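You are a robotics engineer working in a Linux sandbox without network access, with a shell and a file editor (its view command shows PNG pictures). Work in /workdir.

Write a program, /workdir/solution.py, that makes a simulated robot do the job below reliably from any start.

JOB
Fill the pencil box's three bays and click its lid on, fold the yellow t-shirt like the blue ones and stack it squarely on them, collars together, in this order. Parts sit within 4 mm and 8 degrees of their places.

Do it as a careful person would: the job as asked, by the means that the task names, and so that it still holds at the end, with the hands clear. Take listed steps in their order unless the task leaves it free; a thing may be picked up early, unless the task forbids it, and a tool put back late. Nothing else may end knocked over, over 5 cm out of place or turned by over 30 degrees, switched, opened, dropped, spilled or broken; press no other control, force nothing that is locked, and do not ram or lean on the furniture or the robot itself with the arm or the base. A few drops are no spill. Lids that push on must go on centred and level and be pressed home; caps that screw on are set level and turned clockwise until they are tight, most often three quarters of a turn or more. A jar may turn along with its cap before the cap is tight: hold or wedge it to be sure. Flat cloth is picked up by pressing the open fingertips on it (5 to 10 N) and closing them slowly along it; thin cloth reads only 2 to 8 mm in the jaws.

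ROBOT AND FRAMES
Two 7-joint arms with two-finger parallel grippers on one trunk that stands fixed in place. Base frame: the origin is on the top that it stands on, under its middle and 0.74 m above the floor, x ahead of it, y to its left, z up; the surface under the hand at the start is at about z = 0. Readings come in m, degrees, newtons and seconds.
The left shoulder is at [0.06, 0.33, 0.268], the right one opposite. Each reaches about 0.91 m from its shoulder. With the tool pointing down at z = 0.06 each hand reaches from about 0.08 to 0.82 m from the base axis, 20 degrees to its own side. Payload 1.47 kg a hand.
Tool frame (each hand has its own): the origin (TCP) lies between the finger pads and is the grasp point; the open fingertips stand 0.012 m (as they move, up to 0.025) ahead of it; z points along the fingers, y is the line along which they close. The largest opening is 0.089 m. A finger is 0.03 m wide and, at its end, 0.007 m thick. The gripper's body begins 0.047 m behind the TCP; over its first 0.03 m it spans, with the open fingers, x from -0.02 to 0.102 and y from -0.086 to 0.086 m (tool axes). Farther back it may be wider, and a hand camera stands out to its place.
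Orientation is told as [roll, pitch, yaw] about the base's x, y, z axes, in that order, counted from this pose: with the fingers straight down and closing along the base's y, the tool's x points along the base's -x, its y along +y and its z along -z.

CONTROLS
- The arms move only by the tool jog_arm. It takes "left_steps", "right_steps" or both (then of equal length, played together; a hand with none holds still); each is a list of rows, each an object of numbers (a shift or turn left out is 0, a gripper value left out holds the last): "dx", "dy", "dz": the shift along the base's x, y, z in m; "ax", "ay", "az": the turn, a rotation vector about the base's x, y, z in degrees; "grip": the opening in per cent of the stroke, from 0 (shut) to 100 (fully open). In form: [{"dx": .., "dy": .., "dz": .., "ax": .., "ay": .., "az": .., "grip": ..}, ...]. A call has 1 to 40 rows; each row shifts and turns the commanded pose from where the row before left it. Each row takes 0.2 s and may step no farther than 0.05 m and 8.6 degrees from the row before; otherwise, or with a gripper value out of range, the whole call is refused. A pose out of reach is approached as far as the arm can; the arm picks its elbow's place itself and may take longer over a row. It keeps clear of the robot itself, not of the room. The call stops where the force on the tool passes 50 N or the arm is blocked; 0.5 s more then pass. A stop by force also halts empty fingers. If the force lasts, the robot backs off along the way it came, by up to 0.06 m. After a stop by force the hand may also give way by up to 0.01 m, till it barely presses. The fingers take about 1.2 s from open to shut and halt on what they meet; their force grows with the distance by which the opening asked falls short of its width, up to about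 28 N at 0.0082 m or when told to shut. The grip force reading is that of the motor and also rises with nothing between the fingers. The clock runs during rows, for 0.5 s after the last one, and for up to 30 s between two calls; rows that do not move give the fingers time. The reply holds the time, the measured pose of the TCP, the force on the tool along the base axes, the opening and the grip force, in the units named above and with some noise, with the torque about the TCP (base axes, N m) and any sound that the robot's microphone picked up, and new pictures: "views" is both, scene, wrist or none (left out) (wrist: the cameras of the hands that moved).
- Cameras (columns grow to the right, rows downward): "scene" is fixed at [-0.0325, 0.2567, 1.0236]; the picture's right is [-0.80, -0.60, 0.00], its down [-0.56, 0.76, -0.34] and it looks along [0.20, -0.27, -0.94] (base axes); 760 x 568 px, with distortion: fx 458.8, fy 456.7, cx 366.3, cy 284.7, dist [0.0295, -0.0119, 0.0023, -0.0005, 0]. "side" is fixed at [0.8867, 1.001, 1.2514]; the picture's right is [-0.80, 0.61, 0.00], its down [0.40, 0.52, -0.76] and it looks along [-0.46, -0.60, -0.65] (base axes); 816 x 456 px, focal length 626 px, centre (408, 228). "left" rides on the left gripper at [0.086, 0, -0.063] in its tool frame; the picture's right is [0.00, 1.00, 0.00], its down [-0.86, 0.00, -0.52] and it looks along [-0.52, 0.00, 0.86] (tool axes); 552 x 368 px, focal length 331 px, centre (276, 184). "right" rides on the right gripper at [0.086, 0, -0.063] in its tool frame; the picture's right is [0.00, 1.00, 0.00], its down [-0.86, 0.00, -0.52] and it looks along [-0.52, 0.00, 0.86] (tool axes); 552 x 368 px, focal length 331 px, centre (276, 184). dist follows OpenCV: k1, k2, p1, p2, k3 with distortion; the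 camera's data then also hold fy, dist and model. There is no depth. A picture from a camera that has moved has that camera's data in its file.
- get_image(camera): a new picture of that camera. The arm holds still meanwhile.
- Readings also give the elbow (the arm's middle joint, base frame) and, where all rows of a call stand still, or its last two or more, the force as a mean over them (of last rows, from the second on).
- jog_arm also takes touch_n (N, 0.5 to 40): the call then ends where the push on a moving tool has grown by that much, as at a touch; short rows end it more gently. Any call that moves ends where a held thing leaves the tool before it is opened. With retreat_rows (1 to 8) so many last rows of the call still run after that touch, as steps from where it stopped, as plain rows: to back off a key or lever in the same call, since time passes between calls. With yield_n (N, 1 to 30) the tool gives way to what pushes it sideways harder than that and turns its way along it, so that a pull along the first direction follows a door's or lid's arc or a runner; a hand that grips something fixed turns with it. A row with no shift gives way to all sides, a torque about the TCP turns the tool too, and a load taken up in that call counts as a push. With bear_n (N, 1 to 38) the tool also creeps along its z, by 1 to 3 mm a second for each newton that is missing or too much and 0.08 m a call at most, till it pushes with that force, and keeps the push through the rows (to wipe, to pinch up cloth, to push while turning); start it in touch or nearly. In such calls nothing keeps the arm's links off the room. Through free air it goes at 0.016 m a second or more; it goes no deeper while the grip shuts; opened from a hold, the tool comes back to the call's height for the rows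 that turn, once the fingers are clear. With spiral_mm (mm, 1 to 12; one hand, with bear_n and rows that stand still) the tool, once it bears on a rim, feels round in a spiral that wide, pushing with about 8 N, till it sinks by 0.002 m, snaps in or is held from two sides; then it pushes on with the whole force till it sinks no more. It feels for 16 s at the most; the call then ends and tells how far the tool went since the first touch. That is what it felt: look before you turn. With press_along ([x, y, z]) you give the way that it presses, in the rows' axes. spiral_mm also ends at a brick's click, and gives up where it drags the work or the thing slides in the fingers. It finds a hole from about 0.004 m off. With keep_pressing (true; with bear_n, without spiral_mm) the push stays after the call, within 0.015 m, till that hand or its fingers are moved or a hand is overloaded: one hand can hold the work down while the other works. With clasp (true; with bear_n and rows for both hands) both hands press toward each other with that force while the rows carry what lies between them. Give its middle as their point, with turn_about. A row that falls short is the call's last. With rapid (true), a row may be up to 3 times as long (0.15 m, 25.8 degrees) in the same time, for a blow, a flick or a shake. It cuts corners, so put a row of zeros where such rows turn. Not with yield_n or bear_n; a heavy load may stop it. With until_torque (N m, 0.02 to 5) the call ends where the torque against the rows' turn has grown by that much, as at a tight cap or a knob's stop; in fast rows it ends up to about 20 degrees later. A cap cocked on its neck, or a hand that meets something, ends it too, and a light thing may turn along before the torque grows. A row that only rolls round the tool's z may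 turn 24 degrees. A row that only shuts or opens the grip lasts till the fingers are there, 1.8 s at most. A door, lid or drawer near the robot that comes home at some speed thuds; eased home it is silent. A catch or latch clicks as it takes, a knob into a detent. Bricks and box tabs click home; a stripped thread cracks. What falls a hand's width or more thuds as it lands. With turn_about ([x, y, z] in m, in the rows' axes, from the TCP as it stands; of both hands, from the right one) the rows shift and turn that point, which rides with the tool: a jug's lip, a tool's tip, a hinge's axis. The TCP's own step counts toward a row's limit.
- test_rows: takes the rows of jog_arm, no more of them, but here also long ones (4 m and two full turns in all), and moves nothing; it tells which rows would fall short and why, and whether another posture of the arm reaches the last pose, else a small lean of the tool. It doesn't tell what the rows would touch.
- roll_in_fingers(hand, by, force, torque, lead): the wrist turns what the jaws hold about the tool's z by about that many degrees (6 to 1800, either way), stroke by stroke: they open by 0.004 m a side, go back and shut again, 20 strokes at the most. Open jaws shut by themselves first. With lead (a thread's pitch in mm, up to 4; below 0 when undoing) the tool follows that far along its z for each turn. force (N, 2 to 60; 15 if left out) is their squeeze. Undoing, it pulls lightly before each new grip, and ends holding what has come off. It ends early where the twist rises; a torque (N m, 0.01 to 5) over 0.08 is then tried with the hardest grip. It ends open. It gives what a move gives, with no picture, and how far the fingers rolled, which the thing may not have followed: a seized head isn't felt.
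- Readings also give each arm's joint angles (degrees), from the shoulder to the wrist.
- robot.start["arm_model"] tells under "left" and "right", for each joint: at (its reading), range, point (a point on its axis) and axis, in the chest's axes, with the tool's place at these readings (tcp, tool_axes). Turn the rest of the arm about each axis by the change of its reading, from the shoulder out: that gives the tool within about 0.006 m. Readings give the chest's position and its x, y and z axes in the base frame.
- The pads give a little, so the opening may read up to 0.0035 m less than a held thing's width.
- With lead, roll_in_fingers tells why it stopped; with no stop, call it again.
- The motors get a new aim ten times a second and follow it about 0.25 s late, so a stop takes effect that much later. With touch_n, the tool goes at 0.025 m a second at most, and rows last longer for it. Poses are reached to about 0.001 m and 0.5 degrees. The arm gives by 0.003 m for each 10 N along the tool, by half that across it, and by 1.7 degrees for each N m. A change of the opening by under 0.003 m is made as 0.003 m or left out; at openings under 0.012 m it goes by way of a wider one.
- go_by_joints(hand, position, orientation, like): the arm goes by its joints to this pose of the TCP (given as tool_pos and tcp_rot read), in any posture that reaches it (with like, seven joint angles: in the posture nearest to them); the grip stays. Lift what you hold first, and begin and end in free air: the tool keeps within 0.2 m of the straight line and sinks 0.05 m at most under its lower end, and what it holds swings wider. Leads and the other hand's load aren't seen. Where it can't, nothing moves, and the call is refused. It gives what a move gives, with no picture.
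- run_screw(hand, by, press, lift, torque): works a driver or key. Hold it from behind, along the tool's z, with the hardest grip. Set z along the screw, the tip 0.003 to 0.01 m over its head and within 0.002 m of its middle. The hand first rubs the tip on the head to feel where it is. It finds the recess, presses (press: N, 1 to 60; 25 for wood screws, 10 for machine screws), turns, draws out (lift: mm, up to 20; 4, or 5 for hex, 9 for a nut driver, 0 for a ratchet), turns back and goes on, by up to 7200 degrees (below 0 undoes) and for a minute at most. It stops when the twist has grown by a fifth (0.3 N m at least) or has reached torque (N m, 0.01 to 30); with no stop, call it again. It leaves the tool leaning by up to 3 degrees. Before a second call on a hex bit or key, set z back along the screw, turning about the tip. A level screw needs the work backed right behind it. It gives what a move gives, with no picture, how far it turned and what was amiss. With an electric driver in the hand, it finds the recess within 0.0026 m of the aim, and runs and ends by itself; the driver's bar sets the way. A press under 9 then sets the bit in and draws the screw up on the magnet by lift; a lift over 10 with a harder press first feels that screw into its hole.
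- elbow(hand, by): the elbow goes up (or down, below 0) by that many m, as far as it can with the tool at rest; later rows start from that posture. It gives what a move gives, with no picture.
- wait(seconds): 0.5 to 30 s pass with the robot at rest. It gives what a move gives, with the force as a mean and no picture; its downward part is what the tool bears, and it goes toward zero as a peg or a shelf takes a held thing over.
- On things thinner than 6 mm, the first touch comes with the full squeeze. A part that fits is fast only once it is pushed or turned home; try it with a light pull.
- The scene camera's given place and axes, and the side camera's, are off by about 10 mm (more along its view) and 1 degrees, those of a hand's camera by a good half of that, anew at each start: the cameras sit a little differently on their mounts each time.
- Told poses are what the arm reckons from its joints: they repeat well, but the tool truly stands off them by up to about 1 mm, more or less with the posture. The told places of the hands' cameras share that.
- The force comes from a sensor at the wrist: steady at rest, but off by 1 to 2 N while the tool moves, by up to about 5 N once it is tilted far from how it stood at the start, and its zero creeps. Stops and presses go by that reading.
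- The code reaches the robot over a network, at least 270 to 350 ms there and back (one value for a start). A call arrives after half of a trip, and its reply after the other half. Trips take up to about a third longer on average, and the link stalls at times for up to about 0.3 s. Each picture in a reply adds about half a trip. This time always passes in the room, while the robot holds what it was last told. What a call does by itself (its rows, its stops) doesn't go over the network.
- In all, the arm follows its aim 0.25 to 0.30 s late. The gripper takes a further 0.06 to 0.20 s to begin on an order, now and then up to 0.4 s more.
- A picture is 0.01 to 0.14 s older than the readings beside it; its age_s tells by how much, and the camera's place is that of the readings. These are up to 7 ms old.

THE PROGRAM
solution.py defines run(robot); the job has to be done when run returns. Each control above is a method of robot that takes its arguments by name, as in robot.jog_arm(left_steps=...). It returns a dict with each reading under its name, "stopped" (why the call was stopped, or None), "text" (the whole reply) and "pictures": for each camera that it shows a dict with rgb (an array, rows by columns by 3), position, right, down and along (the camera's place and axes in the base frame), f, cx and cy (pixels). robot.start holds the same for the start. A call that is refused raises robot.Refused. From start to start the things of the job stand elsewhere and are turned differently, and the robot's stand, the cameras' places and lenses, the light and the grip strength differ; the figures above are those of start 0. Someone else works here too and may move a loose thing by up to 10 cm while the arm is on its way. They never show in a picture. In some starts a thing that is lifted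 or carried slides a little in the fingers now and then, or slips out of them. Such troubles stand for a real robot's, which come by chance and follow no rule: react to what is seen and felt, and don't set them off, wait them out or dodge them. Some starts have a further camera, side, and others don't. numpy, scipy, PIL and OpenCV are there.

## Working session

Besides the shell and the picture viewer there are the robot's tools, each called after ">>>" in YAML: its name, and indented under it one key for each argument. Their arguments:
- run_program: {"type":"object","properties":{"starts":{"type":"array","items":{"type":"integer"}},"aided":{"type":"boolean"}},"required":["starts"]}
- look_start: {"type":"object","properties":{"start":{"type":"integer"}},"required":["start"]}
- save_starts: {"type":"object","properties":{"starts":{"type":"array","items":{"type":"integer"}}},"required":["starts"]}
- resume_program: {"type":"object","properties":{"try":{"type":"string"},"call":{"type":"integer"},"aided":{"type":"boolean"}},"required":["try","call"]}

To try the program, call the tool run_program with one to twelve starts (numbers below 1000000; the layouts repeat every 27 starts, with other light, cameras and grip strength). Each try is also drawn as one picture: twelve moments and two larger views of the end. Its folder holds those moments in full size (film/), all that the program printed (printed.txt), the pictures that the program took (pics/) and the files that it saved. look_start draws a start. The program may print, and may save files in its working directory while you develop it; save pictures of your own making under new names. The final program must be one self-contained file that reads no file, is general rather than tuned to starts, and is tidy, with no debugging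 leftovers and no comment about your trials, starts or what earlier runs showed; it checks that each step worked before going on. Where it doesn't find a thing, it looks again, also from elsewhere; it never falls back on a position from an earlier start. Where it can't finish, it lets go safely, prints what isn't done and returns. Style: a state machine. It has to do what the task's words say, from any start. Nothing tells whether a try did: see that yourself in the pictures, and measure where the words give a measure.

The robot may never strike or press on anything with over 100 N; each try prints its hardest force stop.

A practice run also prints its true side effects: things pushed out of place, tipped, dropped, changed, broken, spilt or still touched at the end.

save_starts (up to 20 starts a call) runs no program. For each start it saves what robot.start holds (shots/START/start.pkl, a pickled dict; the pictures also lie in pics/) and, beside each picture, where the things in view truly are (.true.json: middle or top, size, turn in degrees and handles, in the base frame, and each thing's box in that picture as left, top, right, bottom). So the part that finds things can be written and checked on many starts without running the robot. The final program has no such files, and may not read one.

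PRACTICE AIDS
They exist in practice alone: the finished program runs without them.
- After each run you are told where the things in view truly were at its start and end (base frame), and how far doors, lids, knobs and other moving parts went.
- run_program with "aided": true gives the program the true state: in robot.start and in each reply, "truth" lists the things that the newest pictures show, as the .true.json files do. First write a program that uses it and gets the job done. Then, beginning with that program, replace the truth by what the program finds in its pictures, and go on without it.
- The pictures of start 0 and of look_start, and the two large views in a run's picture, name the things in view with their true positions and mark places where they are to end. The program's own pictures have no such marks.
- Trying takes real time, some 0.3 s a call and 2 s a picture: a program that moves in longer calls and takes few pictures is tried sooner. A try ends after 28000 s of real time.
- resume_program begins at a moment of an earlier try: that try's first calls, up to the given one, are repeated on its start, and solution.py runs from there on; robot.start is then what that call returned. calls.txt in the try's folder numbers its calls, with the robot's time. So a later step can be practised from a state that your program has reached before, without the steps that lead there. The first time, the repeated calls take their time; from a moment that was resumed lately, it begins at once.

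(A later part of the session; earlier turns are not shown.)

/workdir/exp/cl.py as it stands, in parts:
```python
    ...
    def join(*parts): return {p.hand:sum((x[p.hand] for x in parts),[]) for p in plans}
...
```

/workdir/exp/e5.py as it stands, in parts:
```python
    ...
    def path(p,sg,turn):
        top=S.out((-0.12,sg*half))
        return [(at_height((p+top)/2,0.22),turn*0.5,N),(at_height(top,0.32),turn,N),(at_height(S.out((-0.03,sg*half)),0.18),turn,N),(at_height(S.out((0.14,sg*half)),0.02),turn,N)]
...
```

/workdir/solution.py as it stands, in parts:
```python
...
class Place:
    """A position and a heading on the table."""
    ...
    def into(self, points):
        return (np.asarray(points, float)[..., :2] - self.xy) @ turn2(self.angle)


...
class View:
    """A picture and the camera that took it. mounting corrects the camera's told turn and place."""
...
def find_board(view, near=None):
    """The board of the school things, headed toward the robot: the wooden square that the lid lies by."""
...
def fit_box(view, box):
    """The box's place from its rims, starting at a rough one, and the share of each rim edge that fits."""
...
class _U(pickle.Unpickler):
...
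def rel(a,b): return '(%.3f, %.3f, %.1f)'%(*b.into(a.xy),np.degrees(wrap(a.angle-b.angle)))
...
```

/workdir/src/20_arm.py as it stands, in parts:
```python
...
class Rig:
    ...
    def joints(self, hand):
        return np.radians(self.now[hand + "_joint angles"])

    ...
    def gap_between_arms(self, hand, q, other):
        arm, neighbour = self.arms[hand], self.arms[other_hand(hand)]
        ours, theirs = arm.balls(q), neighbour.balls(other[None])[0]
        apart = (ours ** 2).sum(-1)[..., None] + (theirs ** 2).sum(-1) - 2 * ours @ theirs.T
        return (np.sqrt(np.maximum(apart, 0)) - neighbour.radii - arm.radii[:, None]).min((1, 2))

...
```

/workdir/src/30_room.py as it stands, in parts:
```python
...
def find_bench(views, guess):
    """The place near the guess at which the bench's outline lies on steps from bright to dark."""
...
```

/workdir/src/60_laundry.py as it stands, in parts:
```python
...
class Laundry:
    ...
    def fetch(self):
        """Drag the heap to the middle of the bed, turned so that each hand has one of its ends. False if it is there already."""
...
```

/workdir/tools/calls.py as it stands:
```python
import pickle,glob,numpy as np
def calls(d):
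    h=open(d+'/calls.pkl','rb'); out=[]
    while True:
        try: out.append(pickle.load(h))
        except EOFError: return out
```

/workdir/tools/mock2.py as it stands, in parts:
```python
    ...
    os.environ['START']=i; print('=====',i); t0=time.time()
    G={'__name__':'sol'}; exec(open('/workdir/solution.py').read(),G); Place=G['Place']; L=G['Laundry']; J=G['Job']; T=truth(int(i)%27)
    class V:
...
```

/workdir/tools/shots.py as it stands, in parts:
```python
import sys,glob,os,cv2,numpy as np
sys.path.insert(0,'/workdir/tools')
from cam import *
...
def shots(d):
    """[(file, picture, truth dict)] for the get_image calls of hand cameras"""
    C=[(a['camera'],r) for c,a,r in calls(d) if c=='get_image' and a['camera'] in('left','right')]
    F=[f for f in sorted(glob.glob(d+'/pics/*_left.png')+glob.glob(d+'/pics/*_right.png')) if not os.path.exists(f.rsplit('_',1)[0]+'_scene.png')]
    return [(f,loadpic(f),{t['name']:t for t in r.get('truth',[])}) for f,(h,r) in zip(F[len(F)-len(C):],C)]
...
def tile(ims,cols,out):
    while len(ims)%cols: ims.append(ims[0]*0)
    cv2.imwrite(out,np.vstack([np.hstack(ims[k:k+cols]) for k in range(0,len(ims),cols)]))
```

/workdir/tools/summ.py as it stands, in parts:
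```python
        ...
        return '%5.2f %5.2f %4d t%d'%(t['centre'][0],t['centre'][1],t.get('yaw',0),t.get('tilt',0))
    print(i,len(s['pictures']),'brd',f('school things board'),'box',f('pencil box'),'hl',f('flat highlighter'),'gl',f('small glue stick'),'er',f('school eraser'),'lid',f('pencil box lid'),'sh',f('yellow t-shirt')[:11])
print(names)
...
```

View /workdir/view/a.png

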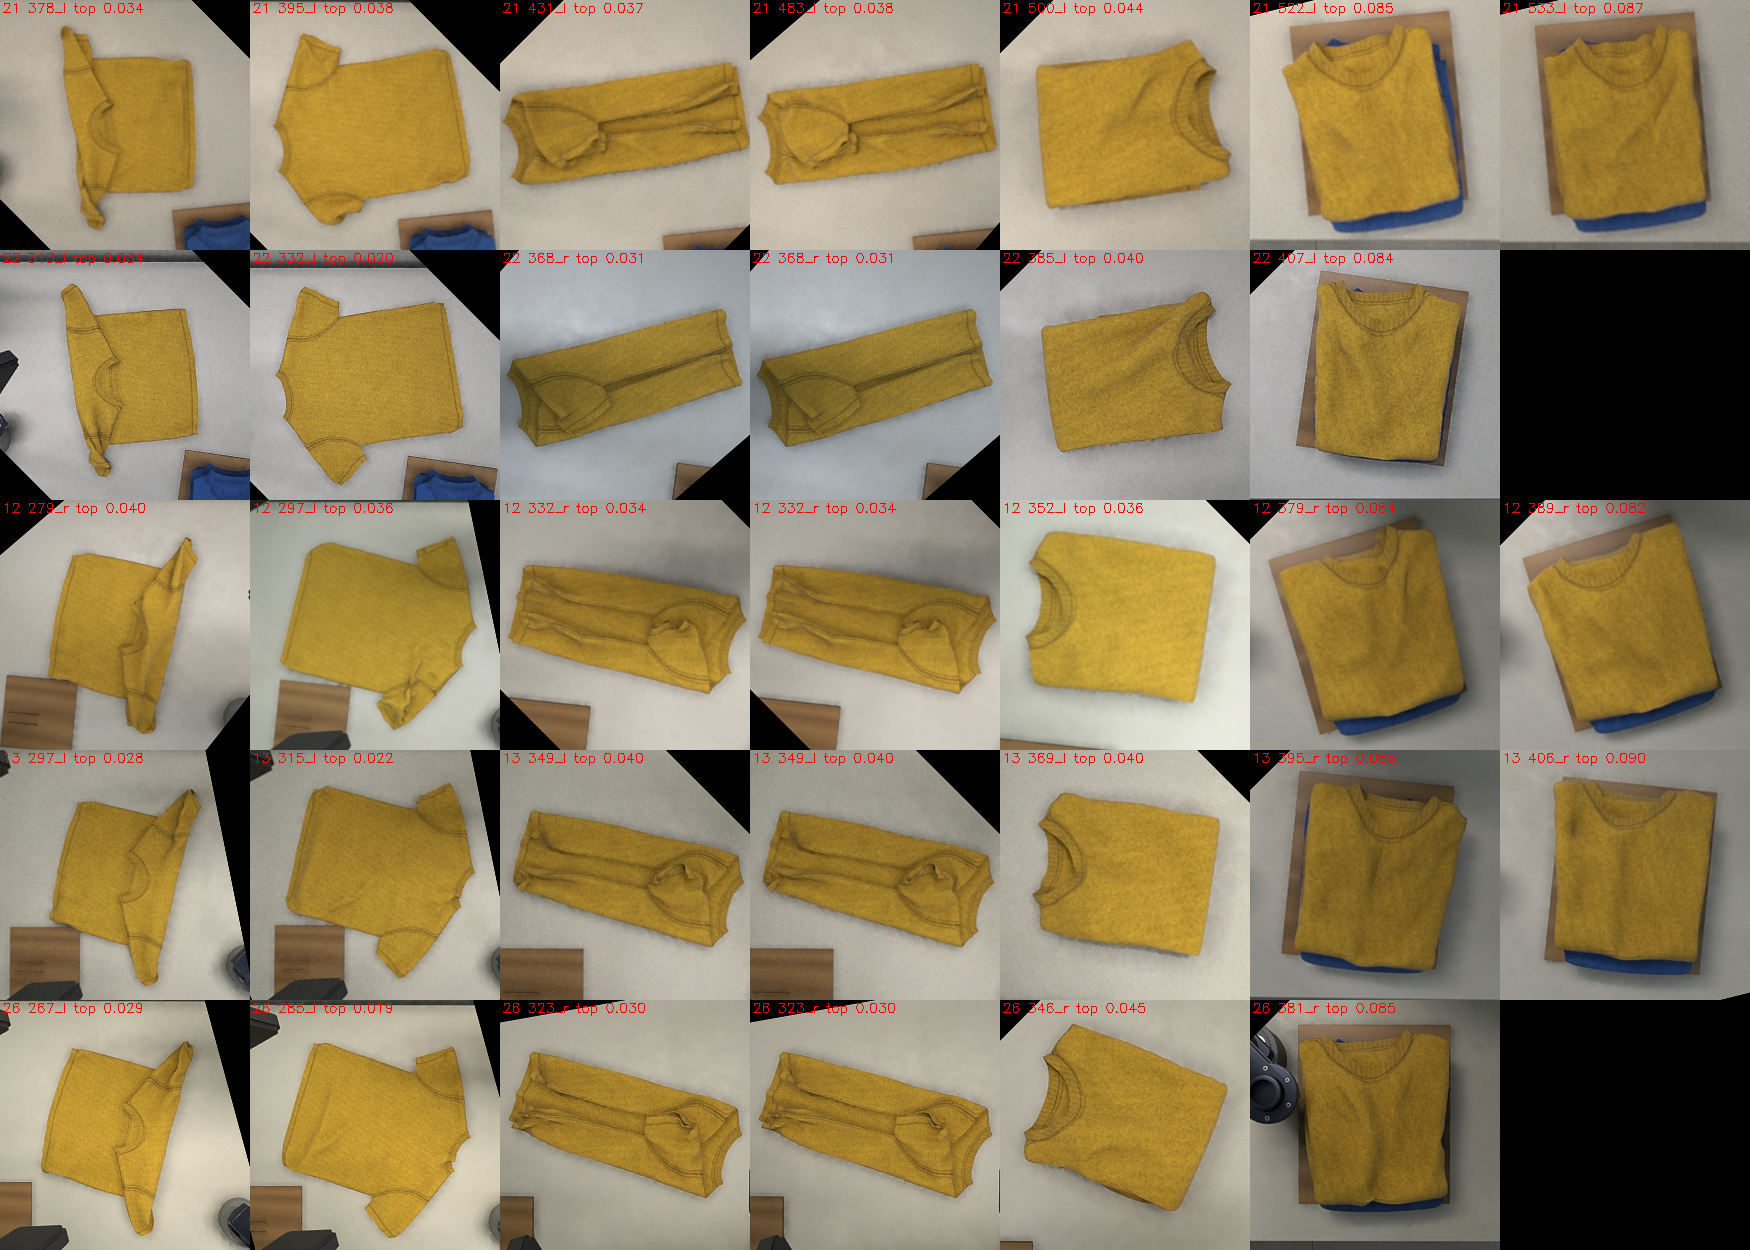

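```bash
cd /workdir && cat > /tmp/e.py <<'E'
import sys,os,re,pickle,glob; sys.path.insert(0,'/workdir/tools')
os.environ['START']='0'
from shots import shots,calls,truth,start,tile
exec(open('/workdir/solution.py').read())
def load(d,pat):
    f=sorted(glob.glob(d+'/state_'+pat+'.pkl'))[0]; u=_U(open(f,'rb')); u.robot=None; return u.load()
def pic(d,n):
    C=calls(d); k=sum(c=='get_image' and a['camera']!='scene' for c,a,r in C[:n])-1; return shots(d)[k]
d='/workdir/runs/022_start21'; C=calls(d)
print(C[57][1],C[57][2]['text'][:420])
J=load(d,'2*cover'); f,p,T=pic(d,241); print(f,fit_box(View(p,J.rig.mountings['left']),J.desk.box),J.desk.box)
f2,p2,T=pic(d,277); print(f2,fit_box(View(p2,J.rig.mountings['left']),J.desk.box))
tile([p['rgb'][:,:,::-1],p2['rgb'][:,:,::-1]],2,'view/a.png')
import collections
cnt=collections.Counter()
for s in [1,33,23,4,11,5,0,21,22,12,13,26]:
    d=f'/workdir/runs/022_start{s}'; J=load(d,'*fill'); S=shots(d); f,p,T=S[2]
    b=find_board(View(p,J.rig.mountings['left' if 'left' in f else 'right']),J.desk.board.xy); t=T['school things board']; t=Place(t['centre'],np.radians(t['yaw']))
    print(s,rel(J.desk.board,t),rel(b,t),J.desk.bench.into((0,0)),np.degrees(J.desk.bench.angle).round(1))
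    for i,(c,a,r) in enumerate(calls(d)):
        if c=='jog_arm' and not r['stopped']:
            k=re.sub('[0-9.]+','N',r['text'].split('time_s')[0].split('\n')[0])[:150]; cnt[k]+=1
print(cnt)
E
rm view/a.png; python /tmp/e.py
```

```text
VARIANT [(0.13, 0.1), (0.04, 0.07)] 0.5
{'left_steps': [{'dx': 0.027848183988468736, 'dy': 0.030302023297902214, 'dz': -0.008766730961723156, 'ax': -0.018995199031734047, 'ay': -0.03689329383288956, 'az': -2.2932973584680454}, {'dx': 0.027848183988468736, 'dy': 0.030302023297902214, 'dz': -0.008766730961723156, 'ax': -0.018995199031734047, 'ay': -0.03689329383288956, 'az': -2.2932973584680454}, {'dx': 0.027848183988468736, 'dy': 0.030302023297902214, 'dz': -0.008766730961723156, 'ax': -0.018995199031734047, 'ay': -0.03689329383288956, 'az': -2.2932973584680454}, {'dx': 0.027848183988468736, 'dy': 0.030302023297902214, 'dz': -0.008766730961723156, 'ax': -0.018995199031734047, 'ay': -0.03689329383288956, 'az': -2.2932973584680454}]} time_s: 108.5
left_tool_pos: [0.2654, -0.179, 0.1051]
left_tcp_rot: [-0.2, -34.0, -112.5]
left_wrist_force: [0.4, -0.2, -0.5]
left_wrist_torque: [0.03, 0.02, -0.06]
left_gripper_width: 0.0401
left_grasp_force: 25.7
left_joint angles: [1.8, 32.0, 61.5, 129.6, 2.9, 14.6, 119.0]
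left_elbow: [0.235, 0.2781, 0.5032]
left hand out of reach, approached as far as the arm can: row 1 (row 1: the arm would meet the other arm; s
/workdir/runs/022_start21/pics/277_left.png ((0.339, 0.044, 145.6), array([0.023, 0.   , 0.   , 0.987, 0.   , 0.   , 0.639, 0.484, 0.047, 0.137, 0.996, 0.   ])) (0.338, 0.045, 145.5)
/workdir/runs/022_start21/pics/316_left.png ((0.339, 0.044, 145.6), array([0.023, 0.   , 0.   , 0.998, 0.042, 0.   , 0.64 , 0.488, 0.032, 0.138, 1.003, 0.   ]))
1 (-0.008, 0.005, 0.0) (-0.001, -0.001, 0.0) [0.385 0.362] 135.5
33 (-0.000, 0.002, 0.0) (-0.001, -0.001, 0.0) [0.441 0.361] 135.5
23 (0.003, 0.001, 0.0) (-0.001, -0.002, 0.0) [0.388 0.364] 135.0
4 (0.003, 0.010, -1.2) (0.002, 0.000, -0.8) [0.387 0.355] 134.5
11 (0.001, -0.001, 0.0) (0.000, -0.000, 0.5) [0.48  0.378] 135.0
5 (-0.002, 0.004, 0.2) (-0.002, -0.000, 0.2) [0.442 0.364] 134.2
0 (-0.002, -0.009, 0.0) (-0.000, -0.008, 0.0) [0.488 0.378] 134.5
21 (-0.003, -0.001, 0.5) (-0.002, -0.001, -0.0) [0.359 0.366] 135.5
22 (0.001, 0.002, 0.0) (-0.002, 0.001, 0.0) [0.387 0.353] 136.5
12 (0.001, -0.000, 0.0) (-0.000, -0.001, 0.0) [0.692 0.258] -134.0
13 (0.000, -0.005, 0.0) (0.000, -0.004, -0.5) [0.694 0.268] -134.2
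26 (0.000, 0.003, 0.0) (0.000, 0.001, 0.0) [0.786 0.262] -135.0
Counter({'': 2607})
```

View /workdir/view/a.png

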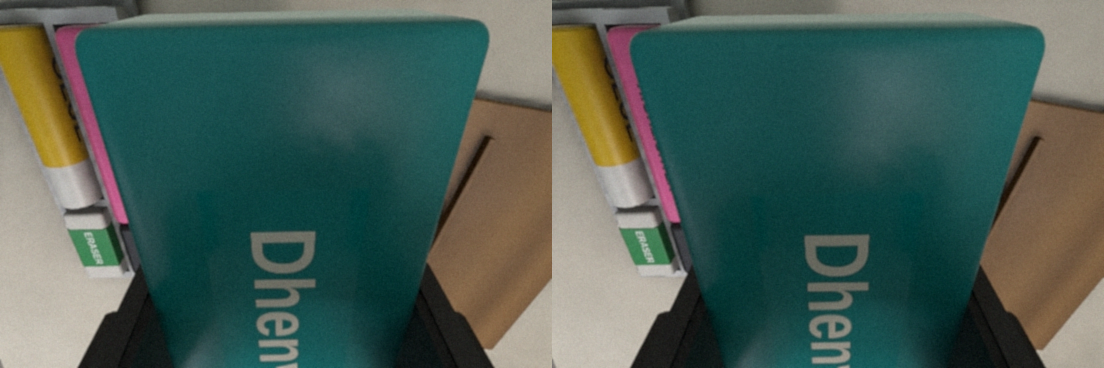

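```bash
cd /workdir && cat > tools/off.py <<'E'
"""Offline helpers: exec this."""
import sys,os,re,pickle,glob; sys.path.insert(0,'/workdir/tools')
os.environ['START']='0'
from shots import shots,calls,truth,start,tile,plan_view
exec(''.join(open(f).read() for f in sorted(glob.glob('/workdir/src/[0-8]*.py'))+['/workdir/exp/dev.py']))
def load(d,pat,k=0):
    f=sorted(glob.glob(d+'/state_'+pat+'.pkl'))[k]; u=_U(open(f,'rb')); u.robot=None; return u.load()
_S={}
def pic(d,n):
    if d not in _S: _S[d]=calls(d),shots(d)
    C,S=_S[d]; return S[sum(c=='get_image' and a['camera']!='scene' for c,a,r in C[:n])-1]
def view_of(J,f,p): return View(p,J.rig.mountings['left' if 'left' in f else 'right'])
def dirs(run): return sorted(glob.glob('/workdir/runs/%s_start*'%run))
E
cat > /tmp/e.py <<'E'
exec(open('/workdir/tools/off.py').read())
for d in dirs('02[0-2]'):
    J=load('/workdir/runs/022_start21','*fill')
    for i,(c,a,r) in enumerate(calls(d),1):
        if 'out of reach' in r['text']:
            J.rig.now=r; t=r['text']; k=t.index('out of reach')
            print(d[-11:],i,t[k-11:k+260].split('\n')[0].replace('approached as far as the arm can',''),J.rig.gap_between_arms('left',J.rig.joints('left')[None],J.rig.joints('right')),r['right_tool_pos'])
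E
python /tmp/e.py
```

```text
022_start21 57  [0.012] [0.4052, -0.0405, 0.35]
022_start21 58  [0.01] [0.4051, -0.0407, 0.35]
```

```bash
cd /workdir && cat > /tmp/e.py <<'E'
exec(open('/workdir/tools/off.py').read())
ims=[]
for d in dirs('022'):
    try: J=load(d,'*fetch')
    except IndexError: continue
    n=int(sorted(glob.glob(d+'/state_*fetch.pkl'))[0].split('_')[-2])
    A=view_of(J,*shots(d)[2][:2]); B=view_of(J,*pic(d,n)[:2]); b=J.desk.bench
    f=lambda b:'%s %.1f'%(b.into((0,0)),np.degrees(b.angle))
    print(d[-8:],f(b),'|',f(find_bench([A],b)),'|',f(find_bench([A,B],b)))
    ims+=[cv2.resize(v.rgb[:,:,::-1],None,fx=.5,fy=.5) for v in(A,B)]
tile(ims,6,'view/a.png')
E
rm view/a.png; python /tmp/e.py
```

```text
2_start1 [0.385 0.362] 135.5 | [0.394 0.368] 135.0 | [0.394 0.364] 135.0
_start11 [0.48  0.378] 135.0 | [0.496 0.362] 135.5 | [0.492 0.366] 135.0
_start12 [0.692 0.258] -134.0 | [0.691 0.265] -135.0 | [0.691 0.265] -135.0
_start13 [0.694 0.268] -134.2 | [0.692 0.263] -135.2 | [0.692 0.263] -135.2
_start21 [0.359 0.366] 135.5 | [0.395 0.365] 135.0 | [0.391 0.365] 135.0
_start22 [0.387 0.353] 136.5 | [0.396 0.363] 135.5 | [0.396 0.361] 135.0
_start23 [0.388 0.364] 135.0 | [0.396 0.362] 136.0 | [0.392 0.364] 135.0
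_start26 [0.786 0.262] -135.0 | [0.793 0.256] -134.5 | [0.791 0.265] -135.5
_start33 [0.441 0.361] 135.5 | [0.445 0.365] 135.5 | [0.441 0.364] 135.0
2_start5 [0.442 0.364] 134.2 | [0.442 0.361] 135.2 | [0.442 0.365] 135.2
```

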